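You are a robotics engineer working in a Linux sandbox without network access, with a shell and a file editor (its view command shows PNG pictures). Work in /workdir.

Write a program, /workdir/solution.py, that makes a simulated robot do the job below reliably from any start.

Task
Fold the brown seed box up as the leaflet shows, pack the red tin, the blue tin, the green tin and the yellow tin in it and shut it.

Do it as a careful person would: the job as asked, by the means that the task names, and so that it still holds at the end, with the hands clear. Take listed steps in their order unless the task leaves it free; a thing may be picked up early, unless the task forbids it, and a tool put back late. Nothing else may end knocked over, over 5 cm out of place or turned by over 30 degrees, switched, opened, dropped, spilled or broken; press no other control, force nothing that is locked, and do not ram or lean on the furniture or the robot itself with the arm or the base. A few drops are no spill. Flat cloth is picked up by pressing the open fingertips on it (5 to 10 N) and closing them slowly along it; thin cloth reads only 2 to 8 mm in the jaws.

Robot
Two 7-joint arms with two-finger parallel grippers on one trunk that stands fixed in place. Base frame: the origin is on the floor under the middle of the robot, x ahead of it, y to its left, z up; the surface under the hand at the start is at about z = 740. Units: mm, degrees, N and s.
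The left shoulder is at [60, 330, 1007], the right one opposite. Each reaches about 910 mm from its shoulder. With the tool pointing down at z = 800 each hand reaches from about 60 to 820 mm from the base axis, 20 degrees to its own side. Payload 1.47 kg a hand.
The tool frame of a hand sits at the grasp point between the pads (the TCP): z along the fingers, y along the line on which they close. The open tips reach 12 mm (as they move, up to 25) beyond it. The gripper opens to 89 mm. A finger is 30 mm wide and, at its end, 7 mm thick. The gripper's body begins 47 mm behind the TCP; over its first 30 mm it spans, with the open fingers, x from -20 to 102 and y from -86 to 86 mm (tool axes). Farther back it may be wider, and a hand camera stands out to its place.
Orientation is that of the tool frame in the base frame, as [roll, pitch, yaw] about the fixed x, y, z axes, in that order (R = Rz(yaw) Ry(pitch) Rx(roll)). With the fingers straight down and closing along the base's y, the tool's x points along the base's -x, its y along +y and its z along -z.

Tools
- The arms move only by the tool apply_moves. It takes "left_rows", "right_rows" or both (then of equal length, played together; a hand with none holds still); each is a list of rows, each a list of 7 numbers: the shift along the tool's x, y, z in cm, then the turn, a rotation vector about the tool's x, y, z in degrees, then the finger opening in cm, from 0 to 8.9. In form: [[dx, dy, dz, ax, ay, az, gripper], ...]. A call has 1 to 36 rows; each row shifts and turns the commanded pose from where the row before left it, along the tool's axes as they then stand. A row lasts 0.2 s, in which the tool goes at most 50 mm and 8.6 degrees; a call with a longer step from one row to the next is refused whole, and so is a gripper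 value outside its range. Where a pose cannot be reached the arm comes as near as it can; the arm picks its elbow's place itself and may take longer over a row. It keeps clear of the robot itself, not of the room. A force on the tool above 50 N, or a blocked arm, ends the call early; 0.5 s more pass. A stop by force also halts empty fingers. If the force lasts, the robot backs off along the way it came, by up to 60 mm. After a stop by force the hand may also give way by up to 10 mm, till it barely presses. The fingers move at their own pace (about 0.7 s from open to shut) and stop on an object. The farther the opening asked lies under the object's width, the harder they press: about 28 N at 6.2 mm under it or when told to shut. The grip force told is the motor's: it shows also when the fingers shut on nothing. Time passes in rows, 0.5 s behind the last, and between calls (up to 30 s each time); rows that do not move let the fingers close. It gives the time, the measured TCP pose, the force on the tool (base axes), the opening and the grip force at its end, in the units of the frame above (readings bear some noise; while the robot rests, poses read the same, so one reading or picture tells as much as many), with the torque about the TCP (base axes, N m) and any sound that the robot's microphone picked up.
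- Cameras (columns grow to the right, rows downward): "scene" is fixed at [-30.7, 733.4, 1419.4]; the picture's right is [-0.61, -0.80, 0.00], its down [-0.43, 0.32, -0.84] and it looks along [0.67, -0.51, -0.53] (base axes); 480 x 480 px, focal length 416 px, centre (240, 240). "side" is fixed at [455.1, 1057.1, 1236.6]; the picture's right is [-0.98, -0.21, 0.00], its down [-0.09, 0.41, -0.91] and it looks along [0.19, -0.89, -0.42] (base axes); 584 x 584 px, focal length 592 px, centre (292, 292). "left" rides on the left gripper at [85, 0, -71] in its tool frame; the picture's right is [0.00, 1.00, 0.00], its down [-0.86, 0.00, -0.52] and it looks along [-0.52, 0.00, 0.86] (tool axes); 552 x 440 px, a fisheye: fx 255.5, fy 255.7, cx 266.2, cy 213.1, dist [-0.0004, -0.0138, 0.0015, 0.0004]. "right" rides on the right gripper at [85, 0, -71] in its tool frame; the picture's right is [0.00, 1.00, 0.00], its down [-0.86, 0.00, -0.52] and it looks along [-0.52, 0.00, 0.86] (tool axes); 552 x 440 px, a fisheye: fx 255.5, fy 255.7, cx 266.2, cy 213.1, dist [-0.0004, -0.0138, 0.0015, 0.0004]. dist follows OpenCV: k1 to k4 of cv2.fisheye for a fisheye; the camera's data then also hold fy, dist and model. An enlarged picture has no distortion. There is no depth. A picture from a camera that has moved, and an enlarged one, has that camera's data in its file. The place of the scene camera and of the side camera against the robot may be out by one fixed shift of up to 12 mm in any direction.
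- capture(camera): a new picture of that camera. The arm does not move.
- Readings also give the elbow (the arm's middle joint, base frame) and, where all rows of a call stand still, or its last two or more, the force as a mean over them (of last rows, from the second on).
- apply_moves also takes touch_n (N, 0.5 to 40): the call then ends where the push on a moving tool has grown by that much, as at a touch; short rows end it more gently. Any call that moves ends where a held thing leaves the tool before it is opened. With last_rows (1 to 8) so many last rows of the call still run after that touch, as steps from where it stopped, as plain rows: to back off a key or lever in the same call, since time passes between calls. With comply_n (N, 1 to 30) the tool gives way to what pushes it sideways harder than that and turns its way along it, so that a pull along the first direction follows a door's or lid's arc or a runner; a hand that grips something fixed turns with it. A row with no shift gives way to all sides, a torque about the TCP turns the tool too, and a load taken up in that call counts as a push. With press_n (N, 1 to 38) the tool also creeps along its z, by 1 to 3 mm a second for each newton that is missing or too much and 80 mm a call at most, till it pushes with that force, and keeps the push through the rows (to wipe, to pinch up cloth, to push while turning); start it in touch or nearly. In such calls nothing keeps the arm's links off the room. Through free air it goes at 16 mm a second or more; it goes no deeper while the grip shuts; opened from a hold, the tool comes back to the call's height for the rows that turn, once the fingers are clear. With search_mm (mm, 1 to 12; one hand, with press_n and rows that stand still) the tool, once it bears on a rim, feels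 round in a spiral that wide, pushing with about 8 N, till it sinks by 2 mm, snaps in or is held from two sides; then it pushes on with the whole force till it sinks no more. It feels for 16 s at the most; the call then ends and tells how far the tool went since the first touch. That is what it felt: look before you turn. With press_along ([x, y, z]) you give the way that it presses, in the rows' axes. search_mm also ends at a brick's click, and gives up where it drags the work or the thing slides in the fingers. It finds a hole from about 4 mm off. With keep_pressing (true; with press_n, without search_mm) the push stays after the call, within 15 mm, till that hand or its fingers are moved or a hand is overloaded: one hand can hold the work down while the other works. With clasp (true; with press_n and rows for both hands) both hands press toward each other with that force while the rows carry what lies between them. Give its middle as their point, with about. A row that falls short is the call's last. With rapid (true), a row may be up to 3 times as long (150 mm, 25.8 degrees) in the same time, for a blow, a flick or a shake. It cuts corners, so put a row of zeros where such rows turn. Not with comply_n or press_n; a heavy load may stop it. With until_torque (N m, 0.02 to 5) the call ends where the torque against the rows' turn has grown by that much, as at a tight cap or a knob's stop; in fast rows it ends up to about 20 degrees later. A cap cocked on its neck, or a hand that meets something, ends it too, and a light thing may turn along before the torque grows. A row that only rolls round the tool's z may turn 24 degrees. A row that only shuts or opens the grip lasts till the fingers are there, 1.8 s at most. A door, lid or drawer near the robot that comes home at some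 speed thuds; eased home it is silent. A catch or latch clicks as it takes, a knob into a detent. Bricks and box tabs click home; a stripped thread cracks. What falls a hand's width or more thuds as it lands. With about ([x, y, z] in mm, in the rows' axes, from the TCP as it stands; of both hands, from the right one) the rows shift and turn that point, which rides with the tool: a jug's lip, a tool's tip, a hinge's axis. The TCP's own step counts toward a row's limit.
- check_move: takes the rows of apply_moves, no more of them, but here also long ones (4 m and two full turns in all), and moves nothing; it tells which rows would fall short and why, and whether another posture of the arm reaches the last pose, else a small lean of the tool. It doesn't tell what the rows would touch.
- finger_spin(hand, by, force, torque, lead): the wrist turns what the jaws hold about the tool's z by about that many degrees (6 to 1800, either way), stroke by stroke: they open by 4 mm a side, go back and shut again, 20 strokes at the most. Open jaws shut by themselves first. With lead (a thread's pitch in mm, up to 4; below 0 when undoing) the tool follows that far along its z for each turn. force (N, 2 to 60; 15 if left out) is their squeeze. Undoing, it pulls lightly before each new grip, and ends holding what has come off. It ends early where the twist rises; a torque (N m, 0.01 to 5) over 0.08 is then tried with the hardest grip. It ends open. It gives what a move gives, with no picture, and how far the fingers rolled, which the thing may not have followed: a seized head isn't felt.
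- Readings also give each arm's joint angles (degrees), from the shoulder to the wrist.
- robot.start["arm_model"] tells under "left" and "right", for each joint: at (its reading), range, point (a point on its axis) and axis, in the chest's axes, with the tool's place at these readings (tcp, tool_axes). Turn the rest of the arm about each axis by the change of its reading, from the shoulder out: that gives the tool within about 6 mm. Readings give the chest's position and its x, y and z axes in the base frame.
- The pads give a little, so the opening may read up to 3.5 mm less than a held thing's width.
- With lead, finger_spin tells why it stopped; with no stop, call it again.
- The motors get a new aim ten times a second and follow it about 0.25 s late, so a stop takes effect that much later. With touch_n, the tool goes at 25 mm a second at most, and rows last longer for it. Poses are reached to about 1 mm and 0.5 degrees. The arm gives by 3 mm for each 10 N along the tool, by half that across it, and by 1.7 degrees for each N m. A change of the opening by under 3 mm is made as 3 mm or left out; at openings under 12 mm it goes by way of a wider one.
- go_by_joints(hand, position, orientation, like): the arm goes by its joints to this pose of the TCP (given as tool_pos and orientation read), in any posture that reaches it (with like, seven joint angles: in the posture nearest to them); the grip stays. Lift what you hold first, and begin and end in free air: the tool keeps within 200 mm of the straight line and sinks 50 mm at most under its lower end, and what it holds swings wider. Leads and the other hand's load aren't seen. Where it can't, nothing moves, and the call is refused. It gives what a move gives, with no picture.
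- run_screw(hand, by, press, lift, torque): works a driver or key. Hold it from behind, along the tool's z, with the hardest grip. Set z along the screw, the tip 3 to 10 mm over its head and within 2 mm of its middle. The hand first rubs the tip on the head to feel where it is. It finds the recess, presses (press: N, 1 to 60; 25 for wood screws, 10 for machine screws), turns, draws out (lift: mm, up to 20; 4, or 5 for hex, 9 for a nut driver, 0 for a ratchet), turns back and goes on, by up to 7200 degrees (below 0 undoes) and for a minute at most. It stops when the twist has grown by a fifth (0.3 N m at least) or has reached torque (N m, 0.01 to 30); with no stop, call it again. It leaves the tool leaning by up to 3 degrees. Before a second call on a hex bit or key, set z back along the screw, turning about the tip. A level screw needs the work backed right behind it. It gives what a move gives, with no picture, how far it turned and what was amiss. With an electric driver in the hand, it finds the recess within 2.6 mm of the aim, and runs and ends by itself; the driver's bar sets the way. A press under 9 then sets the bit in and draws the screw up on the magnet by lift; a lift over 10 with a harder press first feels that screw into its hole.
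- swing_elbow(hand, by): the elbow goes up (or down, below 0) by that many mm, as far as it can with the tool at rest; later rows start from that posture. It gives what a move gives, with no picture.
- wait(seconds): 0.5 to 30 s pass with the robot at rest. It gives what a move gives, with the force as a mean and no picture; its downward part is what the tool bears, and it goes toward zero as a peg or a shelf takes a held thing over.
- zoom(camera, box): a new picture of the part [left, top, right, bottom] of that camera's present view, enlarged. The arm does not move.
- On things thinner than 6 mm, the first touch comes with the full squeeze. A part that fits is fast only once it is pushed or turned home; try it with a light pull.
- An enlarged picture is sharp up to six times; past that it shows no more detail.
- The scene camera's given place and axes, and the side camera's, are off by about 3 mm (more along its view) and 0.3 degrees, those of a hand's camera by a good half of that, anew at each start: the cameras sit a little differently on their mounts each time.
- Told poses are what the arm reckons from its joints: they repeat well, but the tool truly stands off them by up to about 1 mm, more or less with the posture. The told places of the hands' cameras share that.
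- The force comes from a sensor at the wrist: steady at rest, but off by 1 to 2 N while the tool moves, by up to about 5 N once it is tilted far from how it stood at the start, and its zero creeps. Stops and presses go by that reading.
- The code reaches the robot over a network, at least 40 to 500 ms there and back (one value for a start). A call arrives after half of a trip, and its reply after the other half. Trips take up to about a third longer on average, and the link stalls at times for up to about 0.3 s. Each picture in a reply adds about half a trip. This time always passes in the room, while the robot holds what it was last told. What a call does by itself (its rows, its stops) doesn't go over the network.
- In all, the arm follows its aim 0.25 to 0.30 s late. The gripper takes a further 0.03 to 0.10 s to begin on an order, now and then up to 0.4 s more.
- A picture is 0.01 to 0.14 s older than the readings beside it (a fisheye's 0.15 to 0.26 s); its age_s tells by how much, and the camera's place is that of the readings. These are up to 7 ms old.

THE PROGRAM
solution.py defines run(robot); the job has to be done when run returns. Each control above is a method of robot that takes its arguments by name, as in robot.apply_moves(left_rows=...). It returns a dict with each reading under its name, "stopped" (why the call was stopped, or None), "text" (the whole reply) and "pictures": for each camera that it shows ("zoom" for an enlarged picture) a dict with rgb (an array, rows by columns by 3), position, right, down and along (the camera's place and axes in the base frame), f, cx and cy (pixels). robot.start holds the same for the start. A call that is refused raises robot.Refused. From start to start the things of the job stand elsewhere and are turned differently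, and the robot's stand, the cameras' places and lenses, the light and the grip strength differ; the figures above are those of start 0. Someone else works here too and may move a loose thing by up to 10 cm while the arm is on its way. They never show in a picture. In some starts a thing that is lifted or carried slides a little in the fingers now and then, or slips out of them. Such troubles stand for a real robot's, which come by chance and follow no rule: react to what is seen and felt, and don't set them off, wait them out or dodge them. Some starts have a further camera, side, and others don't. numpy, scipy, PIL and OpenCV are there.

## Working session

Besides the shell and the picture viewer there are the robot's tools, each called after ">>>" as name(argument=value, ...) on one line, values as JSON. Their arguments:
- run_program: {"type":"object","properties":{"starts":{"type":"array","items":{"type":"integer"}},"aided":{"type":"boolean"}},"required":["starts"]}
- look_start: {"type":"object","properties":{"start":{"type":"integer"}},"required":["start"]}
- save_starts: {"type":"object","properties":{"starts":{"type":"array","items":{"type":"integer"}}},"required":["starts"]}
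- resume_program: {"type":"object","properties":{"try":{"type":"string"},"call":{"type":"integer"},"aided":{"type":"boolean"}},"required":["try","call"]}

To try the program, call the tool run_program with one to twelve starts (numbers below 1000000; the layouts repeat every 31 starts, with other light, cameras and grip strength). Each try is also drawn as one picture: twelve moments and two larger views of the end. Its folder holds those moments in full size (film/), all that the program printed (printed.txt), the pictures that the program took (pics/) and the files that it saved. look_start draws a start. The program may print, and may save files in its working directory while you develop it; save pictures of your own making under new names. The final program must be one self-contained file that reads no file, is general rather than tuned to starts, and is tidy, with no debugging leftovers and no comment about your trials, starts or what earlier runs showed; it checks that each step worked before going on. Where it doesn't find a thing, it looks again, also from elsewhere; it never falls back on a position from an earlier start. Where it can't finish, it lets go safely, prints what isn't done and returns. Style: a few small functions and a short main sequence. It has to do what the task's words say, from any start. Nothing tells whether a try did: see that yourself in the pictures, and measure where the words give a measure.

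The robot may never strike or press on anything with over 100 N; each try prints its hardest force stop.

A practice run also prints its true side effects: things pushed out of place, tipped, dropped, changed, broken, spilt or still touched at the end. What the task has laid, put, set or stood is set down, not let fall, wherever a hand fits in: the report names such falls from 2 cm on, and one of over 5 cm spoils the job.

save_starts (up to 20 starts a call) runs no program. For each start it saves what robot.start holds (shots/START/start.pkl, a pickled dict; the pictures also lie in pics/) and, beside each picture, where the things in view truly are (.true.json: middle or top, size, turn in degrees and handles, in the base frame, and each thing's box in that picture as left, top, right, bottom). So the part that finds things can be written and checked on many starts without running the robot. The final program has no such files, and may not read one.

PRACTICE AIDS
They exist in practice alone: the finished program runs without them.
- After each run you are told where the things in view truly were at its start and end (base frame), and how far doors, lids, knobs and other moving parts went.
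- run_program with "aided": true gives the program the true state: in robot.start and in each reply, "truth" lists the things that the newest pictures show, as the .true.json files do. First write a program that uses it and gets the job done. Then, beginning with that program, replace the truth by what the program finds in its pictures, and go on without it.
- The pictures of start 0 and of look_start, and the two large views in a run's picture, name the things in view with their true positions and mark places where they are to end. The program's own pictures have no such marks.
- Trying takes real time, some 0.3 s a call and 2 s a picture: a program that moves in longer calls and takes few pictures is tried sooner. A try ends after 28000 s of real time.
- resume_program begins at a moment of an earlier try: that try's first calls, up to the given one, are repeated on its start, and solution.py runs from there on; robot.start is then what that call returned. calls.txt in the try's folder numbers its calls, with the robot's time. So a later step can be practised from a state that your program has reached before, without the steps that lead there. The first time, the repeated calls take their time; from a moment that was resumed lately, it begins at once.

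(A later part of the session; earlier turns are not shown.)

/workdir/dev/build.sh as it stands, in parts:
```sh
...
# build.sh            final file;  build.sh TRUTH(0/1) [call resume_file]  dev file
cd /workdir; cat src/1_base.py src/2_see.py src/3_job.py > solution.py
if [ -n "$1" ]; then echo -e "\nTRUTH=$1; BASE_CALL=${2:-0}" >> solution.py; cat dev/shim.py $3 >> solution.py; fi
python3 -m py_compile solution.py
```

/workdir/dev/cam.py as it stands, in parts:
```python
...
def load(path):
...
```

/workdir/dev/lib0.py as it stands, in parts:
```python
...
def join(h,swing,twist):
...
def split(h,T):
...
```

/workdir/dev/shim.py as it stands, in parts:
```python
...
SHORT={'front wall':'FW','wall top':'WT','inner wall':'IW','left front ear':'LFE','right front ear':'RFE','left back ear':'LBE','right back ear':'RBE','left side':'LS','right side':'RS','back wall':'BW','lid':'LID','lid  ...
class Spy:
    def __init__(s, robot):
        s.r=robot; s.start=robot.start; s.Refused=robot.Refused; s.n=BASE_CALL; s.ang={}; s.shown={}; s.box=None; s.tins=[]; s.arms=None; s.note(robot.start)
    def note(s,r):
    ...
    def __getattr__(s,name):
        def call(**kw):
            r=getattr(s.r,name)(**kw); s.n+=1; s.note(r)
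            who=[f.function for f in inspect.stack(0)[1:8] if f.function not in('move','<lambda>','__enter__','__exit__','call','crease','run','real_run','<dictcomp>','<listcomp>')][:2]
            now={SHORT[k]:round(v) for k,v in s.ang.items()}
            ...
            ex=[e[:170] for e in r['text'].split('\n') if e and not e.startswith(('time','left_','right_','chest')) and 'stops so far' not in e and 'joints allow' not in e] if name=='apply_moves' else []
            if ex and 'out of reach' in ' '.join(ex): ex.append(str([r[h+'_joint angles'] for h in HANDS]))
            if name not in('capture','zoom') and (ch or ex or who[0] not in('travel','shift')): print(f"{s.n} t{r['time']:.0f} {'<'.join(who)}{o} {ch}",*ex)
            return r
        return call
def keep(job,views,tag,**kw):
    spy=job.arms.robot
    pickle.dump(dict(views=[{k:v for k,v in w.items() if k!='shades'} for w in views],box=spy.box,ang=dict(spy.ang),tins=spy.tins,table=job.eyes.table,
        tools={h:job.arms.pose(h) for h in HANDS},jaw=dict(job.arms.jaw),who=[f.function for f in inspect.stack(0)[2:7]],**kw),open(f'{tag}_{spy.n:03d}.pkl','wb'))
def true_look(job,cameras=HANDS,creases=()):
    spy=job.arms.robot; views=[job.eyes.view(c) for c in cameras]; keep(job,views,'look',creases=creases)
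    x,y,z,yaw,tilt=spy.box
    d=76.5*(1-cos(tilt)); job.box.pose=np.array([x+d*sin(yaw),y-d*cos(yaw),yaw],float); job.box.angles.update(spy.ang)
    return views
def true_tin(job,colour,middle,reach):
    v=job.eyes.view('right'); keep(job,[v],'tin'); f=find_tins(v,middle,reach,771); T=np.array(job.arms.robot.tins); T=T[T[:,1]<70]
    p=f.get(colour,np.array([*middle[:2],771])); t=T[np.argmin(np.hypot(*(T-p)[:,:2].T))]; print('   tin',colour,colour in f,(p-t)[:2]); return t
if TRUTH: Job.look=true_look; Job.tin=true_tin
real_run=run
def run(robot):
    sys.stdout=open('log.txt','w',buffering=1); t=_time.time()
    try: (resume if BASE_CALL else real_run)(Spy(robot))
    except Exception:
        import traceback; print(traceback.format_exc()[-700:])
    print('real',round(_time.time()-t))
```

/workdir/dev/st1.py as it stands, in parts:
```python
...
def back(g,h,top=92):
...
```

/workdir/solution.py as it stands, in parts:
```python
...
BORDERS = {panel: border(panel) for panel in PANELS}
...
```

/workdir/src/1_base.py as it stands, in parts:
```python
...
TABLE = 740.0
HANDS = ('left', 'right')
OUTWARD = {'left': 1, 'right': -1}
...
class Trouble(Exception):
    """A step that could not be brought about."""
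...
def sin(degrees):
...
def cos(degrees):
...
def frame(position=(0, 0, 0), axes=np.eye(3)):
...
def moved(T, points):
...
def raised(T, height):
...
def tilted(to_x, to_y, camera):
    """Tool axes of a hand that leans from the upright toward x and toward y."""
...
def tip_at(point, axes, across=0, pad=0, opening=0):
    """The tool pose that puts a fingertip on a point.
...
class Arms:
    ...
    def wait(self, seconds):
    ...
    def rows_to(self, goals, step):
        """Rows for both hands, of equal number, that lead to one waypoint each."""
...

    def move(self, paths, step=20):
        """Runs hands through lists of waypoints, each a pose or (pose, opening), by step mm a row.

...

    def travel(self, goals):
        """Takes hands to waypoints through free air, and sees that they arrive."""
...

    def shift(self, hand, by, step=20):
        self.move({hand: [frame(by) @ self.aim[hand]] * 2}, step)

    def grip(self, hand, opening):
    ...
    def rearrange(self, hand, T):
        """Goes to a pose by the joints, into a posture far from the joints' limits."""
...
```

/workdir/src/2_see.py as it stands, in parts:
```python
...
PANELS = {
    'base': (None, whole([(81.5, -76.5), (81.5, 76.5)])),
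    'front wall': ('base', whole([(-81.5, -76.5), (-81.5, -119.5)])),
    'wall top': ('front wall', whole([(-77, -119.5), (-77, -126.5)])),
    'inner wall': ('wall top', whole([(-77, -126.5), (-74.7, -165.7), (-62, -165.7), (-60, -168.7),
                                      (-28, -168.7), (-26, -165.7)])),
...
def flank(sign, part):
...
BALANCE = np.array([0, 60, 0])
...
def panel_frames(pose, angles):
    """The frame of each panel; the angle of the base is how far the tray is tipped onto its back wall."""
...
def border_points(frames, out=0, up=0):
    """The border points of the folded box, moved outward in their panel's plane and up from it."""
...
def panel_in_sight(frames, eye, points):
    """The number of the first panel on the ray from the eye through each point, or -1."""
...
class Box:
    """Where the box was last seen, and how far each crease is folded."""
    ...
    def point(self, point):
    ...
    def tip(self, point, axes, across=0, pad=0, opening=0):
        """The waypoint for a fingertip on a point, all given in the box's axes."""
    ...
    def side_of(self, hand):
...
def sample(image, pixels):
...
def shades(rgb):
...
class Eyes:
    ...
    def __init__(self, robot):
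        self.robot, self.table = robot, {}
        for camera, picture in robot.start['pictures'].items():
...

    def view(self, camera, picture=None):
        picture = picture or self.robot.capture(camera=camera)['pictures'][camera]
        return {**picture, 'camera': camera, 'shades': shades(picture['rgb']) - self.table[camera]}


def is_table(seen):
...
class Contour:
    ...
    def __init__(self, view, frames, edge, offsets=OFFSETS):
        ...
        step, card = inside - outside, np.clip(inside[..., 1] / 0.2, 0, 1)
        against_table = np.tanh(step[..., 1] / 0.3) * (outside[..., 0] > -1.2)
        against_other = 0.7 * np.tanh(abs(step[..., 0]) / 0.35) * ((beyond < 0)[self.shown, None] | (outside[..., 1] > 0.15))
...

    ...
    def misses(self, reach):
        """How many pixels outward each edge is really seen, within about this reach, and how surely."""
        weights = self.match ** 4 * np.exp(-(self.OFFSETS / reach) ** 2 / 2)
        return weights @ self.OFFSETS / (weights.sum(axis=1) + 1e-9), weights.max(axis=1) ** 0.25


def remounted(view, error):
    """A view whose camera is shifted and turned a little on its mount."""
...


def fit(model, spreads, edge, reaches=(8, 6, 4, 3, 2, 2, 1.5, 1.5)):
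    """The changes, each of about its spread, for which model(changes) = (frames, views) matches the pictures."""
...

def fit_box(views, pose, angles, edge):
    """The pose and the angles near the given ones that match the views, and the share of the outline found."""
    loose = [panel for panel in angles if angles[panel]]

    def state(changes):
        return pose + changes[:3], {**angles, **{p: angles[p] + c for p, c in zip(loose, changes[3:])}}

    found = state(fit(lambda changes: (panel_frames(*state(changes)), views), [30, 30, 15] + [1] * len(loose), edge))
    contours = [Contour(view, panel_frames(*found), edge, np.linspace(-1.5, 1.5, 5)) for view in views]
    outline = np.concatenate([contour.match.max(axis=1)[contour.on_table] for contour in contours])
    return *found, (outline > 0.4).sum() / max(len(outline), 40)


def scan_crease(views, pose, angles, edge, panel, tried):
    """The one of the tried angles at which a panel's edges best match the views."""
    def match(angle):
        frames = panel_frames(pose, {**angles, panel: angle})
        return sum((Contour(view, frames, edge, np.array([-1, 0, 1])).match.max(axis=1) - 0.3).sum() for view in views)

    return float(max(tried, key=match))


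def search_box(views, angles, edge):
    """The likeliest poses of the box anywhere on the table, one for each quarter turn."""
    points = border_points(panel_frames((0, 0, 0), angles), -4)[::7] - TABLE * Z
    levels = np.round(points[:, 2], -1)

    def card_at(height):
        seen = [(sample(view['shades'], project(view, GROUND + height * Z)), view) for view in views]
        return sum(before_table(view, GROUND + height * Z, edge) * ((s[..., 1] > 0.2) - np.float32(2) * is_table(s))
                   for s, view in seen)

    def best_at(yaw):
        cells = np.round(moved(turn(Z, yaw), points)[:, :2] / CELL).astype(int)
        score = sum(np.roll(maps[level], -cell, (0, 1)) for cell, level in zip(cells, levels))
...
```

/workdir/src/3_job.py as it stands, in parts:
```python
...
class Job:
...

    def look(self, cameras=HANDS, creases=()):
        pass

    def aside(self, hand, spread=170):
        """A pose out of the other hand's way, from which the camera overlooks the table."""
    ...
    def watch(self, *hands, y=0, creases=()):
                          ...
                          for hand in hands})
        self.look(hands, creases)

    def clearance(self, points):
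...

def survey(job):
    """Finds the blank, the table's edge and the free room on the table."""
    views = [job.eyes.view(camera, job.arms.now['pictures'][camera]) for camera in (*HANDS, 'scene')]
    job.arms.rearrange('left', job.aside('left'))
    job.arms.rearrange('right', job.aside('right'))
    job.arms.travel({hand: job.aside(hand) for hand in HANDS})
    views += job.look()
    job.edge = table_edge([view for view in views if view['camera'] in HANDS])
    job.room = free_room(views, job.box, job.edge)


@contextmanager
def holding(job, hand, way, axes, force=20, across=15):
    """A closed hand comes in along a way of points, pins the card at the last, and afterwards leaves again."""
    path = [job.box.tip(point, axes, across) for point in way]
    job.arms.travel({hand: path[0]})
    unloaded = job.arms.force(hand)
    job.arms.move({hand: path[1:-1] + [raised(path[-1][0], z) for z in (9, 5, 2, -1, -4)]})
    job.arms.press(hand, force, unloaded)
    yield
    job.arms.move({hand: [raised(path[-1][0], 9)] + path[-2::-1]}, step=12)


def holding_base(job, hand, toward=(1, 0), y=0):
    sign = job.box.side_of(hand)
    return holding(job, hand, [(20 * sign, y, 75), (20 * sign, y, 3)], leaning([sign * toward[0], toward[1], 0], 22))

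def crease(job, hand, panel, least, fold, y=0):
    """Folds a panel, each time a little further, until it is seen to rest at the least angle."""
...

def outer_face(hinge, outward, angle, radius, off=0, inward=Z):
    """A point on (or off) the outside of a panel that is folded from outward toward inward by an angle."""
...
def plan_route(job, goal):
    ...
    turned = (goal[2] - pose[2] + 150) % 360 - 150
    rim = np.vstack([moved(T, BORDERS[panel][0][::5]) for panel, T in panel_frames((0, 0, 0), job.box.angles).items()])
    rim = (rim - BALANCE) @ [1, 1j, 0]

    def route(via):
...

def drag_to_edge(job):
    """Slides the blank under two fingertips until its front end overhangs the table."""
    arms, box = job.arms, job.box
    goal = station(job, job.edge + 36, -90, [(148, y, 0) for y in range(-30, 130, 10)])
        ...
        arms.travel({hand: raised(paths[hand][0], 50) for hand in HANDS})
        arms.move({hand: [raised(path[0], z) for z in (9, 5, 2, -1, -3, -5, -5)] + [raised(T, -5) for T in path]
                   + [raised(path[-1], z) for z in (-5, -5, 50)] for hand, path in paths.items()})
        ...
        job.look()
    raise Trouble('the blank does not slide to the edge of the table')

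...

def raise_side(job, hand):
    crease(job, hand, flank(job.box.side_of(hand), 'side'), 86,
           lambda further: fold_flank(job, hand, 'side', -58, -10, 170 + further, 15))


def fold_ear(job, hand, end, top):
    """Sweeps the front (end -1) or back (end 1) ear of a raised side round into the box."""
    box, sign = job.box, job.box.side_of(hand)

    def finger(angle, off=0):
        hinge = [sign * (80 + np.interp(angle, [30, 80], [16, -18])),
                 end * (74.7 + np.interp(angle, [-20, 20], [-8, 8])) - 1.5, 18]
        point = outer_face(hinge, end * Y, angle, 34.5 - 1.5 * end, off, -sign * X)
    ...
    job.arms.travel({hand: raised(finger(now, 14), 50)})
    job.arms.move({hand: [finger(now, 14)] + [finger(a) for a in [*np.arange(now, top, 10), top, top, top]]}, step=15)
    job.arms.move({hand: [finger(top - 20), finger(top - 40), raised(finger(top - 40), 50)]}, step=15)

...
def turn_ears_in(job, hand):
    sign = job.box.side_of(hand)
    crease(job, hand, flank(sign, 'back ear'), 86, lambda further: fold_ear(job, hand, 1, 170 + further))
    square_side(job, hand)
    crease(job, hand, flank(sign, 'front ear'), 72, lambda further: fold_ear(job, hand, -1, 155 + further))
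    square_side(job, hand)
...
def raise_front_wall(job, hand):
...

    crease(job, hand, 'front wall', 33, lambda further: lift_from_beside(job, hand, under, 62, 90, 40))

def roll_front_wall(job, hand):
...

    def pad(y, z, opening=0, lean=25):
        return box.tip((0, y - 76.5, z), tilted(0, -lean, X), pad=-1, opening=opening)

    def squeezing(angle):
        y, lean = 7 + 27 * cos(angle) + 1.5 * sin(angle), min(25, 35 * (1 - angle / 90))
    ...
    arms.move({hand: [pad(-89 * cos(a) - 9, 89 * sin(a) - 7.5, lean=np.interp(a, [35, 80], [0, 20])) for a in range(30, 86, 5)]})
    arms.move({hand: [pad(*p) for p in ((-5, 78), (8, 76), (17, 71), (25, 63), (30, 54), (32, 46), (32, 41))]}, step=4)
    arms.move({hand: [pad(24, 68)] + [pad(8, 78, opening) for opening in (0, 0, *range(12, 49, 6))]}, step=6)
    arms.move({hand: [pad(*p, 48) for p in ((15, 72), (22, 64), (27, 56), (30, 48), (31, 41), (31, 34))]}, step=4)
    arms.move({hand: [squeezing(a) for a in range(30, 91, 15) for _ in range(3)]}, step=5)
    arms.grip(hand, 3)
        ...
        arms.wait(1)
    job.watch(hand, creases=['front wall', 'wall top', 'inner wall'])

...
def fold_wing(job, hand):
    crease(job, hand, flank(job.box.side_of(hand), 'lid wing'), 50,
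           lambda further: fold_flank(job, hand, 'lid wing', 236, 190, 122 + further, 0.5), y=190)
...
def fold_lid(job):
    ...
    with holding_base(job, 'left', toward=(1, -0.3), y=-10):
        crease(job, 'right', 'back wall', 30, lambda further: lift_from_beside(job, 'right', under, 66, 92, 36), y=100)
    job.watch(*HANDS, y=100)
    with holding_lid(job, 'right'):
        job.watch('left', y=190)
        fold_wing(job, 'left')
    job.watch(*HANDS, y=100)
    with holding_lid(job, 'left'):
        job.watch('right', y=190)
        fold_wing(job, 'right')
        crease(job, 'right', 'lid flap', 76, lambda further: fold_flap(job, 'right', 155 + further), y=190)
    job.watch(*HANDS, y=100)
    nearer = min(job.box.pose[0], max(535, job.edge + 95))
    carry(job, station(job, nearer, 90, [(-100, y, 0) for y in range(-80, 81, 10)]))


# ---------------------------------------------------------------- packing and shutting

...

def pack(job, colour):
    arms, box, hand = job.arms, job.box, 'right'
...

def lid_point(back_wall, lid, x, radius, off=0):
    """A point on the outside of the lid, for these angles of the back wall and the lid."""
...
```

```bash
cd /workdir; cat > dev/t5.py <<'E'
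exec(open('src/1_base.py').read()+open('src/2_see.py').read())
import pickle,json,types,time,sys,glob
np.set_printoptions(suppress=True,precision=1,linewidth=200)
d=sys.argv[1]; s=int(d.split('start')[1]); st=pickle.load(open(f'shots/{s}/start.pkl','rb')); E=Eyes(types.SimpleNamespace(start=st))
V=[E.view(c,st['pictures'][c]) for c in HANDS]; e=table_edge(V)
files=sorted(glob.glob(d+'/look_*.pkl')); L=pickle.load(open(files[0],'rb'))
V+=[E.view(v['camera'],v) for v in L['views']]
err=mount_errors(V,np.array([*L['box'][:2],L['box'][3]]),e); print({k:v.round(2).tolist() for k,v in err.items()})
rng=np.random.default_rng(0)
for f in files:
    L=pickle.load(open(f,'rb')); x,y,z,yaw,tilt=L['box']; dd=76.5*(1-cos(tilt)); T=np.array([x+dd*sin(yaw),y-dd*cos(yaw),yaw])
    A={**Box().angles,**{k:v for k,v in L['ang'].items() if abs(v)>2.5},'base':tilt}
    raw=[E.view(v['camera'],v) for v in L['views']]; V=[remounted(v,err[v['camera']]) for v in raw]
    p0=T+rng.normal(0,1,3)*[3,3,1.5]; A0={k:v+rng.normal(0,3)*(v!=0) for k,v in A.items()}; t0=time.time()
    p,a,q=fit_box(V,p0,A0,e); o=''
    for c in L['creases']: o+=f" {c} {A[c]:.0f}: fit {a[c]:.0f} scan {scan_crease(V,p,a,e,c,range(-50 if 'ear' in c else 0,121,2)):.0f}"
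    print(f[-7:-4],''.join(v['camera'][0] for v in V),p-T,round(q,2),'raw',fit_box(raw,p0,A0,e)[0]-T,o)
E
python3 dev/t5.py runs/046_start13; python3 dev/t5.py runs/046_start3
```

```text
{'left': [1.04, -0.57, 2.35, -0.07, -0.04, -0.03], 'right': [1.7, -1.81, 4.81, -0.02, 0.29, -0.11]}
005 lr [-2.4 -2.1 -0.1] 0.6 raw [-0.9 -0.6  0.2] 
010 lr [-3.6 -1.9 -0.4] 0.7 raw [-2.  -0.2 -0.3] 
015 lr [-1.8 -2.3  0.1] 0.76 raw [-0.1 -1.   0.2] 
022 lr [-2.2 -1.3  0.3] 0.74 raw [-0.6 -0.2  0.3] 
027 lr [-3.8 -1.   0.1] 0.73 raw [-3.3 -0.1  0.1] 
032 lr [-2.1 -0.3 -0.1] 0.74 raw [-0.   0.6 -0. ] 
044 r [-3.  -0.8 -0.3] 0.86 raw [ 2.3  0.6 -0.7]  right side 94: fit 97 scan 96
048 lr [-3.2  0.6 -0.2] 0.82 raw [-2.3  1.4 -0.3] 
060 l [-3.1 -0.7 -0.3] 0.83 raw [-3.8 -0.5 -0.3]  left side 95: fit 95 scan 98
066 l [-0.8  0.3  0.1] 0.87 raw [-1.4  0.4  0.1]  left back ear 86: fit 87 scan 86
073 l [-0.5 -1.7 -0.1] 0.86 raw [-0.9 -1.5 -0.1]  left front ear 81: fit 81 scan 84
079 lr [-1.6 -0.5 -0.2] 0.86 raw [-0.   0.2 -0.3] 
086 r [-2.   0.4 -0.2] 0.83 raw [ 2.3  1.6 -0.5] 
091 r [-1.5  0.3 -0.2] 0.79 raw [ 3.   1.7 -0.5]  right back ear 84: fit 83 scan 82
096 r [-1.6  1.1 -0.4] 0.79 raw [ 2.7  2.3 -0.7]  right back ear 88: fit 87 scan 88
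103 r [-1.5  0.3 -0.3] 0.81 raw [ 2.5  1.5 -0.6]  right front ear 82: fit 82 scan 84
111 r [-3.4  1.7 -0.4] 0.83 raw [ 0.5  3.  -0.7]  front wall 48: fit 49 scan 50
139 r [-2.4  1.3 -0.5] 0.81 raw [ 3.1  2.7 -0.9]  front wall 89: fit 92 scan 92 wall top 82: fit 80 scan 76 inner wall 97: fit 101 scan 94
143 lr [-2.  -0.5 -0.2] 0.85 raw [ 1.   0.1 -0.3] 
152 lr [-2.1  0.2 -0.2] 0.89 raw [-0.6  0.4 -0.2] 
164 r [-2.1  0.4  0.4] 0.6 raw [1.3 1.  0.5]  back wall 40: fit 40 scan 40
169 lr [-1.2  0.1  0.7] 0.73 raw [-0.3  0.6  0.1] 
177 l [-2.  -0.8  0.2] 0.79 raw [-2.2  0.1  0.1] 
183 l [-2.3  0.4  0.1] 0.81 raw [-2.4  1.  -0. ]  right lid wing 58: fit 59 scan 56
187 lr [-2.6  0.2  0.2] 0.69 raw [-0.4 -0.5 -0.2] 
194 r [-3.6  0.5 -0.3] 0.89 raw [ 2.2  0.5 -0. ] 
200 r [-5.1 -0.7 -0.8] 0.84 raw [ 1.  -1.2 -0.7]  left lid wing 61: fit 58 scan 58
211 r [-1.9 -0.  -1.1] 0.84 raw [ 3.1 -0.3 -0.6]  lid flap 88: fit 87 scan 92
215 lr [-1.   0.8  0. ] 0.65 raw [ 0.7  0.  -0.4] 
224 lr [ 1.2 -0.4 -0.3] 0.67 raw [ 1.9  0.8 -0.1] 
235 r [-0.7 -0.4  0.2] 0.79 raw [-1.6  1.6  0.4] 
246 r [1.9 0.2 0.7] 0.9 raw [-2.   1.5  0.1] 
257 r [-0.6 -4.6 -0.2] 0.75 raw [-1.3 -0.2 -0.4] 
267 r [-0.7 -3.1 -0.1] 0.92 raw [-1.9  0.7 -0.3] 
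271 lr [-0.8 -1.2 -0. ] 0.71 raw [-0.2 -0.4 -0.3] 
289 lr [-0.9 -1.1 -0.1] 0.88 raw [-0.6  0.5 -0.6] 
301 lr [ 0.5  0.1 -0.5] 0.91 raw [1.8 0.7 0.5]  lid 90: fit 91 scan 92
{'left': [-1.06, 0.78, -1.04, 0.14, 0.01, 0.04], 'right': [0.75, 0.63, 6.24, 0.11, -0.01, 0.1]}
005 lr [-0.9 -0.6  0.2] 0.72 raw [-0.1 -1.4  0.3] 
010 lr [-0.7 -0.5  0.1] 0.77 raw [-0.2 -1.8  0.1] 
015 lr [-1.4  1.3  0.2] 0.73 raw [-0.8  0.7  0.3] 
020 lr [-1.9 -0.  -0.1] 0.72 raw [-0.8 -0.7  0. ] 
025 lr [-2.2  0.8 -0.3] 0.71 raw [-1.   0.3 -0.2] 
031 lr [-2.4  0.3  0.3] 0.71 raw [-1.1 -0.3  0.4] 
036 lr [-1.9  0.4 -0.1] 0.71 raw [-0.6 -0.3  0. ] 
041 lr [-2.5  0.6  0.4] 0.71 raw [-1.2 -0.   0.5] 
047 lr [-2.4  0.7 -0.3] 0.7 raw [-1.1  0.  -0.2] 
059 r [-2.2 -0.3  0.4] 0.83 raw [-1.1 -2.1  0.4]  right side 95: fit 97 scan 98
063 lr [-2.5  3.   0.2] 0.85 raw [-1.6  2.3  0.3] 
075 l [-0.8  0.5 -0.5] 0.9 raw [-0.1  0.5 -0.4]  left side 96: fit 98 scan 96
080 l [-3.3  0.7  0.5] 0.9 raw [-2.5  0.6  0.5]  left back ear 87: fit 85 scan 88
087 l [-3.3  0.8  0.3] 0.91 raw [-2.6  0.8  0.3]  left front ear 81: fit 86 scan 86
093 lr [-2.4  0.6  0.2] 0.9 raw [-1.5 -0.3  0.2] 
100 r [-1.3  1.2  0.1] 0.8 raw [-0.7 -0.6  0.2] 
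105 r [-3.4  2.1 -0.2] 0.84 raw [-2.5  0.2 -0.1]  right back ear 86: fit 87 scan 72
110 r [-2.3  1.  -0.1] 0.8 raw [-1.2 -0.9  0.1]  right back ear 89: fit 90 scan 52
117 r [-1.4  1.5 -0. ] 0.81 raw [-0.5 -0.3  0.1]  right front ear 81: fit 82 scan 80
125 r [-0.3  1.5  0.4] 0.79 raw [ 1.7 -0.5  0.5]  front wall 48: fit 48 scan 48
```

```bash
cd /workdir; python3 - <<'E'
s=open('src/2_see.py').read()
old=s[s.index("        weights = self.match ** 4"):s.index("def remounted")]
s=s.replace(old,'''        near = self.match * np.exp(-(self.OFFSETS / reach) ** 2 / 2)
        weights = self.match ** 4 * (abs(self.OFFSETS - self.OFFSETS[near.argmax(axis=1), None]) <= 3)
        return weights @ self.OFFSETS / (weights.sum(axis=1) + 1e-9), near.max(axis=1)


''').replace("reaches=(8, 6, 4, 3, 2, 2, 1.5, 1.5)","reaches=(12, 8, 5, 3, 2, 1.5, 1.5)").replace("np.tanh(step[..., 1] / 0.3)","np.tanh(step[..., 1] / 0.35)")
open('src/2_see.py','w').write(s)
E
python3 dev/t5.py runs/046_start13 | cut -c1-110; python3 dev/t5.py runs/046_start3 | cut -c1-110 | awk 'NR==1||NR>8'
```

```text
{'left': [0.99, -0.94, 2.42, -0.11, -0.01, -0.03], 'right': [2.04, -1.65, 4.62, -0.02, 0.28, -0.13]}
005 lr [-2.3 -1.9 -0. ] 0.6 raw [-1.3 -0.5  0.1] 
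010 lr [-3.6 -1.8 -0.4] 0.69 raw [-3.   0.5 -0.5] 
015 lr [-2.1 -2.2  0.1] 0.75 raw [-0.5 -0.9  0.1] 
022 lr [-2.4 -1.1  0.3] 0.74 raw [-1.4 -0.3  0.2] 
027 lr [-4.  -0.9  0.1] 0.73 raw [-5.5 -0.2  0.1] 
032 lr [-2.2 -0.2 -0. ] 0.73 raw [-0.9  0.7 -0.1] 
044 r [-3.4 -0.7 -0.3] 0.85 raw [ 2.8  0.7 -0.7]  right side 94: fit 96 scan 96
048 lr [-3.2  0.7 -0.1] 0.81 raw [-3.6  1.2 -0.2] 
060 l [-2.9 -0.5 -0.3] 0.81 raw [-4.3 -0.6 -0.3]  left side 95: fit 94 scan 96
066 l [-0.5  0.5  0.1] 0.86 raw [-1.6  0.5  0.1]  left back ear 86: fit 88 scan 86
073 l [-0.4 -1.4 -0.1] 0.86 raw [-0.9 -1.5 -0.1]  left front ear 81: fit 81 scan 84
079 lr [-1.8 -0.3 -0.2] 0.85 raw [-1.   0.3 -0.4] 
086 r [-2.4  0.5 -0.2] 0.84 raw [ 2.1  1.7 -0.5] 
091 r [-1.7  0.6 -0.2] 0.79 raw [ 3.2  1.8 -0.5]  right back ear 84: fit 83 scan 82
096 r [-2.   1.2 -0.3] 0.79 raw [ 2.9  2.4 -0.6]  right back ear 88: fit 87 scan 88
103 r [-1.6  0.4 -0.2] 0.8 raw [ 2.5  1.4 -0.5]  right front ear 82: fit 82 scan 80
111 r [-3.4  1.9 -0.4] 0.82 raw [ 1.2  2.8 -0.6]  front wall 48: fit 49 scan 50
139 r [-2.7  1.4 -0.5] 0.81 raw [ 3.1  2.6 -0.9]  front wall 89: fit 92 scan 92 wall top 82: fit 80 scan 84 in
143 lr [-2.1 -0.2 -0.2] 0.85 raw [ 1.   0.5 -0.5] 
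152 lr [-1.8  0.5 -0.1] 0.89 raw [-0.6  0.7 -0.1] 
164 r [-2.2  0.8  0.2] 0.56 raw [1.2 1.1 0.6]  back wall 40: fit 40 scan 40
169 lr [-1.   0.4  0.9] 0.72 raw [-0.1  0.8  0.1] 
177 l [-1.6 -0.9  0.2] 0.8 raw [-2.1 -0.   0.2] 
183 l [-2.4  0.7  0.2] 0.8 raw [-2.3  0.8 -0.1]  right lid wing 58: fit 59 scan 56
187 lr [-2.4  0.7  0.3] 0.68 raw [-0.4 -0.5 -0.2] 
194 r [-3.8  0.8 -0.5] 0.87 raw [2.3 0.6 0. ] 
200 r [-5.8  0.  -0.6] 0.77 raw [ 0.8 -1.5 -0.9]  left lid wing 61: fit 56 scan 32
211 r [-1.8  0.6 -0.8] 0.83 raw [ 3.1 -0.3 -0.6]  lid flap 88: fit 87 scan 88
215 lr [-0.8  1.1  0.1] 0.65 raw [ 0.8 -0.1 -0.5] 
224 lr [ 1.4 -0.2 -0.1] 0.66 raw [ 1.7  0.9 -0.1] 
235 r [-1.1 -0.8  0.1] 0.78 raw [-1.8  1.3  0.2] 
246 r [-0.3 -0.4  0.5] 0.91 raw [-0.8  1.6  0.1] 
257 r [-0.8 -4.7 -0.2] 0.75 raw [-1.4 -0.1 -0.3] 
267 r [-0.5 -3.2 -0. ] 0.9 raw [-1.7  0.8 -0.2] 
271 lr [-0.5 -1.   0.1] 0.7 raw [ 0.1 -0.3 -0.3] 
289 lr [-0.9 -1.4 -0.2] 0.88 raw [-0.6  0.5 -0.6] 
301 lr [ 0.3  0.4 -0.4] 0.9 raw [1.9 0.7 0.5]  lid 90: fit 91 scan 92
{'left': [-1.26, 0.68, -1.14, 0.13, 0.03, 0.02], 'right': [0.75, 0.55, 6.07, 0.09, -0.01, 0.09]}
041 lr [-2.5  0.8  0.3] 0.71 raw [-1.2  0.6  0.4] 
047 lr [-2.4  0.8 -0.3] 0.7 raw [-1.1  0.4 -0.3] 
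059 r [-1.9 -0.4  0.3] 0.83 raw [-1.6 -2.1  0.4]  right side 95: fit 96 scan 98
063 lr [-2.3  3.   0.2] 0.84 raw [-1.6  2.6  0.3] 
075 l [-1.   0.6 -0.4] 0.9 raw [-0.   0.4 -0.4]  left side 96: fit 98 scan 96
080 l [-3.2  0.8  0.5] 0.9 raw [-2.3  0.6  0.5]  left back ear 87: fit 85 scan 88
087 l [-3.2  1.1  0.2] 0.91 raw [-2.5  0.9  0.3]  left front ear 81: fit 86 scan 82
093 lr [-2.1  0.6  0.2] 0.9 raw [-1.5 -0.2  0.2] 
100 r [-1.   1.1  0.1] 0.78 raw [-1.2 -0.5  0.1] 
105 r [-3.   2.  -0.2] 0.83 raw [-2.6  0.2 -0.1]  right back ear 86: fit 87 scan 56
110 r [-2.1  0.9 -0. ] 0.8 raw [-1.4 -1.   0.1]  right back ear 89: fit 90 scan 52
117 r [-1.   1.3  0.1] 0.81 raw [-0.7 -0.4  0.2]  right front ear 81: fit 82 scan 82
125 r [-0.4  1.4  0.4] 0.79 raw [ 1.7 -0.6  0.6]  front wall 48: fit 48 scan 48
```

```bash
cd /workdir; python3 - <<'E'
def sub(s,a,b):
    assert s.count(a)==1,(s.count(a),a); return s.replace(a,b)
def between(s,a,b,new):
    i=s.index(a); j=s.index(b,i); return s[:i]+new+s[j:]
s=open('src/1_base.py').read()
s=between(s,'    def move(self','    def travel','''    def move(self, paths, step=20, **options):
        """Runs hands through lists of waypoints, each a pose or (pose, opening), by step mm a row.

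        A hand without a path keeps its aim, and so its push."""
        legs = [self.rows_to(dict(zip(paths, goals)), step) for goals in zip(*paths.values())]
        rows = {hand + '_rows': [row for leg in legs for row in leg[hand]] for hand in HANDS}
        for first in range(0, len(rows['left_rows']), 36):
            self.now = self.robot.apply_moves(**{key: rows[key][first:first + 36] for key in rows}, **options)
            self.clicks += self.now['text'].partition('heard:')[2].count('click')
            if self.now['stopped']:
                self.aim = {hand: self.pose(hand) for hand in HANDS}
                if 'as was asked' in self.now['stopped']:
                    return
                raise Trouble(self.now['stopped'])

''')
s=sub(s,'''    def shift(self, hand, by, step=20):
        self.move({hand: [frame(by) @ self.aim[hand]] * 2}, step)''','''    def shift(self, hand, by, step=20, **options):
        self.move({hand: [frame(by) @ self.aim[hand]] * 2}, step, **options)''')
open('src/1_base.py','w').write(s)

s=open('src/2_see.py').read()
s=sub(s,"self.robot, self.table = robot, {}","self.robot, self.table, self.mounts = robot, {}, {}")
s=sub(s,"        return {**picture, 'camera': camera, 'shades': shades(picture['rgb']) - self.table[camera]}",
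"""        view = {**picture, 'camera': camera, 'shades': shades(picture['rgb']) - self.table[camera]}
        return remounted(view, self.mounts.get(camera, np.zeros(6)))""")
s=between(s,'def fit_box','def search_box','''def fit_box(views, pose, angles, edge):
    """The pose and the angles near the given ones that match the views."""
    loose = [panel for panel in angles if angles[panel]]

    def state(changes):
        return pose + changes[:3], {**angles, **{p: angles[p] + c for p, c in zip(loose, changes[3:])}}

    return state(fit(lambda changes: (panel_frames(*state(changes)), views), [30, 30, 15] + [1] * len(loose), edge))


def agreement(views, pose, angles, edge):
    """The share of the box's outline that has card just inside it and table just outside it."""
    frames, right, wrong = panel_frames(pose, angles), 0, 0
    for view in views:
        contour = Contour(view, frames, edge, np.zeros(1))
        open_beyond = panel_in_sight(frames, view['position'], border_points(frames, 9))[contour.shown] < 0
        pairs = contour.pixels(view, frames)[:, None] + [[-4], [4]] * contour.across[:, None]
        inside, outside = sample(view['shades'], pairs)[contour.on_table & open_beyond].swapaxes(0, 1)
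        right += ((inside[:, 1] > 0.2) & is_table(outside)).sum()
        wrong += (is_table(inside) | ((inside[:, 1] > 0.25) & (outside[:, 1] > 0.25))).sum()
    return right / (right + wrong + 3)


def scan_crease(views, pose, angles, edge, panel):
    """The angle at which a panel's edges best match the views; its present one unless another is clearly better."""
    def match(angle):
        frames = panel_frames(pose, {**angles, panel: angle})
        seen = sum((Contour(view, frames, edge, np.array([-1, 0, 1])).match.max(axis=1) - 0.35).sum() for view in views)
        return seen + 4 * (abs(angle - angles[panel]) < 8)

    return float(max(range(-50 if 'ear' in panel else 0, 111, 2), key=match))


''')
open('src/2_see.py','w').write(s)

s=open('src/3_job.py').read()
s=between(s,'    def look(self','    def aside','''    def find_box(self, views, creases=()):
        """Places the box, and measures these creases, by some views; tells whether it was found."""
        box = self.box

        def judged(pose, angles, scanned=()):
            pose, angles = fit_box(views, pose, angles, self.edge)
            for panel in scanned:
                angles[panel] = scan_crease(views, pose, angles, self.edge, panel)
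                pose, angles = fit_box(views, pose, angles, self.edge)
            return agreement(views, pose, angles, self.edge), pose, angles

        found = [] if box.pose is None else [judged(box.pose, box.angles, creases)]
        if not found or found[0][0] < 0.85:
            found += [judged(pose, box.angles) for pose in search_box(views, box.angles, self.edge)]
        share, pose, angles = max(found, key=lambda candidate: candidate[0])
        if share > 0.7:
            box.pose = pose
            box.angles.update({panel: angles[panel] for panel in creases})
        return share > 0.7

    def look(self, hands=HANDS, creases=()):
        """Looks for the box with these hands' cameras; if need be from higher up, and with the scene camera."""
        self.arms.wait(0.5)
        for cameras in (hands, hands, (*hands, 'scene')):
            views = [self.eyes.view(camera) for camera in cameras]
            if self.find_box(views, creases):
                return views
            self.arms.travel({hand: frame([0, 20 * OUTWARD[hand], 45]) @ self.arms.aim[hand] for hand in hands})
        raise Trouble('the box is nowhere to be seen')

''')
s=between(s,'def survey(job)','@contextmanager','''def survey(job):
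    """Finds the table's edge, the blank and the free room on the table."""
    arms = job.arms
    first = [job.eyes.view(camera) for camera in (*HANDS, 'scene')]
    job.edge = table_edge(first[:2])
    for hand in HANDS:
        arms.rearrange(hand, job.aside(hand))
    views = job.overlook()
    job.edge = table_edge(views)
    job.room = free_room(first + views, job.box, job.edge)


def calibrate(job):
    """Learns how the hands' cameras sit on their mounts, by seeing the blank with the hands turned two ways."""
    job.arms.travel({hand: tip_at(job.box.point([0, 90, 140]) + 110 * OUTWARD[hand] * Y, tilted(0, 15 * OUTWARD[hand], X))
                     for hand in HANDS})
    views, before = job.look(), job.box.pose
    views += job.watch(*HANDS, y=40)
    if not is_at(job.box, before, 12):
        raise Trouble('the blank has been moved')
    job.eyes.mounts = mount_errors(views, job.box.pose, job.edge)
    job.edge = table_edge(job.look())


''')
s=sub(s,'''        self.look(hands, creases)
''','''        return self.look(hands, creases)

    def overlook(self, creases=()):
        self.arms.travel({hand: self.aside(hand) for hand in HANDS})
        return self.look(HANDS, creases)
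''')
s=sub(s,'''    rim = np.vstack([moved(T, BORDERS[panel][0][::5]) for panel, T in panel_frames((0, 0, 0), job.box.angles).items()])
    rim = (rim - BALANCE) @ [1, 1j, 0]
''','''    rim = (border_points(panel_frames((0, 0, 0), job.box.angles))[::5] - BALANCE) @ [1, 1j, 0]
''')
s=between(s,"        arms.move({hand: [raised(path[0], z) for z in (9","    raise Trouble('the blank does not slide",'''        arms.move({hand: [raised(path[0], z) for z in (9, 5, 2, -1, -3, -5, -5, -5)] for hand, path in paths.items()})
        arms.move({hand: [raised(T, -5) for T in path] for hand, path in paths.items()})
        arms.move({hand: [raised(path[-1], 50)] for hand, path in paths.items()})
        job.overlook()
''')
s=between(s,'def crease(job','def outer_face','''def crease(job, hand, panel, rest, fold, y=0):
    """Folds a panel, each time a little further, until it is seen to rest near enough to an angle."""
    for further in (0, 5, 10, None):
        if job.box.angles[panel] >= rest - 13:
            return
        if further is None:
            raise Trouble(f'the {panel} does not stay folded')
        fold(further)
        job.box.angles[panel] = rest
        job.watch(hand, y=y, creases=[panel])


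''')
s=between(s,'def raise_side','def fold_ear','''def raise_side(job, hand):
    sign = job.box.side_of(hand)

    def fold(further):
        fold_flank(job, hand, 'side', -58, -10, 170 + further, 15)
        # The ears meet the table on the way, which bends them back.
        job.box.angles.update({flank(sign, ear): -42 for ear in ('front ear', 'back ear')})

    crease(job, hand, flank(sign, 'side'), 95, fold)


''')
s=sub(s,"'back ear'), 86, lambda further: fold_ear(job, hand, 1, 170 + further))","'back ear'), 90, lambda further: fold_ear(job, hand, 1, 172 + further))")
s=sub(s,"'front ear'), 72,","'front ear'), 83,")
s=sub(s,"[*np.arange(now, top, 10), top, top, top]]}, step=15)\n","[*np.arange(now, top, 10), top]]}, step=15)\n    job.arms.wait(4)\n")
s=sub(s,"'front wall', 33,","'front wall', 46,")
s=sub(s,"'lid wing'), 50,","'lid wing'), 59,")
s=sub(s,"'back wall', 30,","'back wall', 40,")
s=sub(s,"'lid flap', 76,","'lid flap', 87,")
s=between(s,'    def pad(y, z, opening=0','    def squeezing','''    def pad(y, z, opening=48, lean=25):
        return box.tip((0, y - 76.5, z), tilted(0, -lean, X), pad=-1, opening=opening)

''')
s=between(s,'    arms.move({hand: [pad(*p) for p in ((-5','    arms.move({hand: [squeezing','''    arms.move({hand: [pad(*p) for p in ((-5, 78), (8, 76), (17, 71), (25, 63), (30, 54), (32, 46), (32, 40), (31, 34))]}, step=4)
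''')
s=between(s,"    with holding_lid(job, 'right'):","    nearer = ",'''    with holding_lid(job, 'right'):
        job.box.angles.update({'base': 35, 'back wall': 35})
        job.watch('left', y=190)
        fold_wing(job, 'left')
    job.arms.shift('right', -120 * Y, step=40)
    with holding_lid(job, 'left'):
        job.watch('right', y=190)
        fold_wing(job, 'right')
        crease(job, 'right', 'lid flap', 87, lambda further: fold_flap(job, 'right', 155 + further), y=190)
    job.arms.shift('left', 120 * Y, step=40)
    lift_from_beside(job, 'right', under, 66, 26, 26)
    job.box.angles['base'] = 0
    job.watch(*HANDS, y=40, creases=['back wall'])
''')
s=between(s,'def pack(job','def lid_point','''def over(point, z, azimuth=0):
    """The pose of the right hand with the middle of its pads at a height over a point."""
    axes = tilted(-20, 0, [cos(azimuth), sin(azimuth), 0])
    return frame([point[0], point[1], TABLE + z] - 20 * axes[:, 2], axes)


def tins_below(job, point, z, reach):
    job.arms.travel({'right': (over(point, z), 68)})
    return find_tins(job.eyes.view('right'), point, reach, TABLE + 30)


def spot_tin(job, colour):
    """Looks over the table for a tin and ends above it; gives the tins seen from there."""
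    for x, y in ((60, -320), (20, -60), (120, -460), (-60, -420), (-60, -160), (140, -220)):
        tins = tins_below(job, job.middle + [x, y, 0], 200, 300)
        for _ in range(3):
            if colour in tins:
                aimed, tins = tins[colour], tins_below(job, tins[colour], 85, 150)
                if colour in tins and np.linalg.norm(tins[colour] - aimed) < 25:
                    return tins
    raise Trouble(f'the {colour} tin is nowhere to be seen')


def grip_azimuth(job, tin, others):
    """The turn of the hand at which the fingers have room on both sides of a tin."""
    card = border_points(panel_frames(job.box.pose, job.box.angles))
    rims = [other + 24 * np.array([cos(a), sin(a), 0]) for other in others for a in range(0, 360, 20)]
    things = np.vstack([card[(card[:, 2] > TABLE + 10) & (card[:, 2] < TABLE + 50)], *rims])[:, :2]

    def room(azimuth):
        fingers = tin[:2] + np.outer([-38, 38], [-sin(azimuth), cos(azimuth)])
        return min(np.linalg.norm(things[:, None] - fingers, axis=-1).min(), 18) - abs(azimuth) / 100

    return max(range(-90, 90, 15), key=room)


def pack(job, colour):
    """Sets a tin on its place in the tray, and sees that it lies there."""
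    arms, box, hand = job.arms, job.box, 'right'
    arms.travel({'left': job.aside('left', 230)})
    tins = spot_tin(job, colour)
    tin = tins.pop(colour)
    job.look(['left'])
    place, square = box.point([*PLACES[colour], 30]), box.pose[2] - 90
    if np.linalg.norm(tin - place) < 9:
        return
    azimuth, on_board = grip_azimuth(job, tin, tins.values()), job.clearance(tin[None])[0] < 15
    arms.move({hand: [over(tin, 70, azimuth), over(tin, 21 if on_board else 16, azimuth)]})
    if not 42 < arms.grip(hand, 40) < 50:
        raise Trouble(f'the fingers miss the {colour} tin')
    arms.move({hand: [over(tin, 72, azimuth), over(place, 72, square), over(place, 32, square)]})
    arms.shift(hand, -20 * Z, step=3, touch_n=3)
    arms.move({hand: [(arms.aim[hand], 54)] * 3 + [over(place, 80, square)]})
    tins = tins_below(job, place, 100, 120)
    if colour not in tins or np.linalg.norm(tins[colour] - place) > 9:
        raise Trouble(f'the {colour} tin is not on its place in the box')


''')
s=sub(s,"    job.look()\n    tuck_flap_in(job)\n    job.watch(*HANDS, creases=['lid'])","""    job.box.angles.update({'back wall': 90, 'lid': 62, 'left lid wing': 88, 'right lid wing': 88})
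    job.look(creases=['lid'])
    tuck_flap_in(job)
    job.box.angles.update({'lid': 90, 'lid flap': 90})
    job.watch(*HANDS, creases=['lid'])""")
s=sub(s,"    job.watch(hand, creases=['front wall', 'wall top', 'inner wall'])","""    box.angles.update({panel: 90 for panel in PANELS if box.angles[panel]}, **{'wall top': 82, 'inner wall': 97})
    job.watch(hand, creases=['front wall'])""")
s=sub(s,"    drag_to_edge(job)\n    fold_tray","    drag_to_edge(job)\n    calibrate(job)\n    fold_tray")
open('src/3_job.py','w').write(s)

s=open('dev/shim.py').read()
s=between(s,'def keep(','real_run=run','''def keep(job,views,tag,**kw):
    spy=job.arms.robot
    pickle.dump(dict(views=[{k:v for k,v in w.items() if k!='shades'} for w in views],box=spy.box,ang=dict(spy.ang),tins=spy.tins,table=job.eyes.table,mounts=job.eyes.mounts,
        edge=job.edge,room=job.room,pose=job.box.pose,angles=dict(job.box.angles),aim=job.arms.aim,jaw=dict(job.arms.jaw),who=[f.function for f in inspect.stack(0)[2:7]],**kw),open(f'{tag}_{spy.n:03d}.pkl','wb'))
_find=Job.find_box; _agree=agreement; _shares=[]
def agreement(*a):
    _shares.append(_agree(*a)); return _shares[-1]
def find_box(job,views,creases=()):
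    spy=job.arms.robot; before=(job.box.pose,dict(job.box.angles)); _shares.clear(); ok=_find(job,views,creases); keep(job,views,'look',creases=creases,before=before)
    o=f"   see{spy.n} {' '.join(f'{s:.2f}' for s in _shares)}"
    if ok and spy.box:
        x,y,z,yaw,tilt=spy.box; d=76.5*(1-cos(tilt)); o+=' err '+','.join(f'{v:.1f}' for v in job.box.pose-[x+d*sin(yaw),y-d*cos(yaw),yaw])
    elif ok: o+=' at '+','.join(f'{v:.0f}' for v in job.box.pose)
    print(o,*[f"{SHORT.get(c,c)}~{job.box.angles[c]:.0f}" for c in creases],'' if ok else 'LOST'); return ok
Job.find_box=find_box
_tins=find_tins
def find_tins(view,*a):
    f=_tins(view,*a); job=JOB[0]; keep(job,[view],'tin',args=a); T=np.array(job.arms.robot.tins or [[0,0,0]])
    print('   tins',*[c[0]+','.join(f'{v:.0f}' for v in (p-T[np.argmin(np.hypot(*(T-p)[:,:2].T))])[:2]) for c,p in f.items()]); return f
_spots=drag_spots
def drag_spots(job,frames):
    r=_spots(job,frames); T=frames[-1]; job.arms.robot.plan=f"to {T[0,3]:.0f},{T[1,3]:.0f},{np.degrees(np.arctan2(T[1,0],T[0,0])):.0f} by {[v[:2].tolist() for v in (r or {}).values()]}"; return r
JOB=[]; _init=Job.__init__
def init(job,robot): _init(job,robot); JOB.append(job)
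Job.__init__=init
def restore(robot,path):
    L=pickle.load(open(path,'rb')); robot.start={**robot.r.wait(seconds=.5),'pictures':{}}; robot.ang.update(L['ang']); job=Job(robot); robot.n+=1
    job.eyes.table,job.eyes.mounts,job.edge,job.room,job.box.pose,job.box.angles,job.arms.aim,job.arms.jaw=[L[k] for k in 'table mounts edge room pose angles aim jaw'.split()]
    return job
''')
s=sub(s,"s.arms=None;","s.plan='';")
s=sub(s,"            if ex and 'out of reach'","            if s.plan and who[0]!='travel': ex.append(s.plan); s.plan=''\n            if ex and 'out of reach'")
s=sub(s,"who[0] not in('travel','shift'))","(who[0] not in('travel','shift') and who!=['wait','look']))")
s=sub(s,"'crease','run',","'crease','run','<module>',")
open('dev/shim.py','w').write(s)
E
cat > dev/ed.py <<'E'
def sub(s,a,b):
    assert s.count(a)==1,(s.count(a),a); return s.replace(a,b)
def between(s,a,b,new):
    i=s.index(a); j=s.index(b,i); return s[:i]+new+s[j:]
E
cat > dev/t6.py <<'E'
exec(open('src/1_base.py').read()+open('src/2_see.py').read()+open('src/3_job.py').read())
import pickle,json,types,time,sys,glob
np.set_printoptions(suppress=True,precision=1,linewidth=200)
d=sys.argv[1]; s=int(d.split('start')[1]); st=pickle.load(open(f'shots/{s}/start.pkl','rb')); job=Job(types.SimpleNamespace(start=st)); E=job.eyes
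V=[E.view(c,st['pictures'][c]) for c in HANDS]; e=job.edge=table_edge(V)
files=sorted(glob.glob(d+'/look_*.pkl')); L=pickle.load(open(files[0],'rb'))
V+=[E.view(v['camera'],v) for v in L['views']]; print(e,table_edge(V[2:]))
E.mounts=mount_errors(V,np.array([*L['box'][:2],L['box'][3]]),e)
rng=np.random.default_rng(0)
for f in files:
    L=pickle.load(open(f,'rb')); x,y,z,yaw,tilt=L['box']; dd=76.5*(1-cos(tilt)); T=np.array([x+dd*sin(yaw),y-dd*cos(yaw),yaw])
    A={**Box().angles,**{k:v for k,v in L['ang'].items() if abs(v)>2.5},'base':tilt}
    V=[E.view(v['camera'],v) for v in L['views']]
    q=agreement(V,*fit_box(V,T,A,e),e); q2=agreement(V,T+[15,0,0],A,e)
    job.box.pose=T+[40,-50,10]; job.box.angles=dict(A); ok=job.find_box(V)
    print(f[-7:-4],f'{q:.2f}/{q2:.2f}','' if ok and abs(job.box.pose-T).max()<6 else (ok,job.box.pose-T),end='| ')
    if int(f[-7:-4]) in(235,246,257,267): print(list(find_tins(V[0],(x,y),120,770)))
for f in sorted(glob.glob(d+'/tin_*.pkl')):
    L=pickle.load(open(f,'rb')); print(len(find_tins(E.view('right',L['views'][0]),(580,-60),200,770)),end=' ')
E
python3 dev/t6.py runs/046_start13; python3 dev/t6.py runs/046_start3
```

```text
438.0 438.0
005 0.96/0.27 | 010 0.96/0.14 | 015 0.96/0.43 | 022 0.96/0.55 | 027 0.96/0.54 | 032 0.97/0.54 | 044 0.96/0.46 | 048 0.92/0.47 | 060 0.89/0.41 | 066 0.89/0.51 | 073 0.89/0.51 | 079 0.92/0.49 | 086 0.95/0.45 | 091 0.95/0.55 | 096 0.95/0.53 | 103 0.95/0.54 | 111 0.95/0.50 | 139 0.95/0.51 | 143 0.94/0.53 | 152 0.93/0.56 | 164 0.93/0.13 (np.True_, array([-6.8,  0.7, -0.5]))| 169 0.92/0.40 | 177 0.76/0.19 (np.False_, array([ 40., -50.,  10.]))| 183 0.76/0.26 (np.False_, array([ 40., -50.,  10.]))| 187 0.80/0.23 | 194 0.89/0.11 | 200 0.88/0.11 | 211 0.89/0.17 | 215 0.75/0.18 | 224 0.81/0.34 | 235 0.88/0.29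 | ['red']
246 0.94/0.30 | ['red', 'blue']
257 0.94/0.12 | ['red', 'green']
267 0.96/0.49 | ['red', 'blue', 'green', 'yellow']
271 0.82/0.26 | 289 0.86/0.17 | 301 0.93/0.27 | 4 3 3 3 2 1 2 2 338.0 338.0
005 0.97/0.16 | 010 0.97/0.17 | 015 0.97/0.35 | 020 0.98/0.48 | 025 0.98/0.50 | 031 0.98/0.53 | 036 0.98/0.59 | 041 0.98/0.56 | 047 0.98/0.58 | 059 0.97/0.47 | 063 0.97/0.48 | 075 0.96/0.52 | 080 0.96/0.49 | 087 0.96/0.54 | 093 0.97/0.50 | 100 0.97/0.43 | 105 0.98/0.42 | 110 0.98/0.43 | 117 0.98/0.47 | 125 0.96/0.52 | 
```

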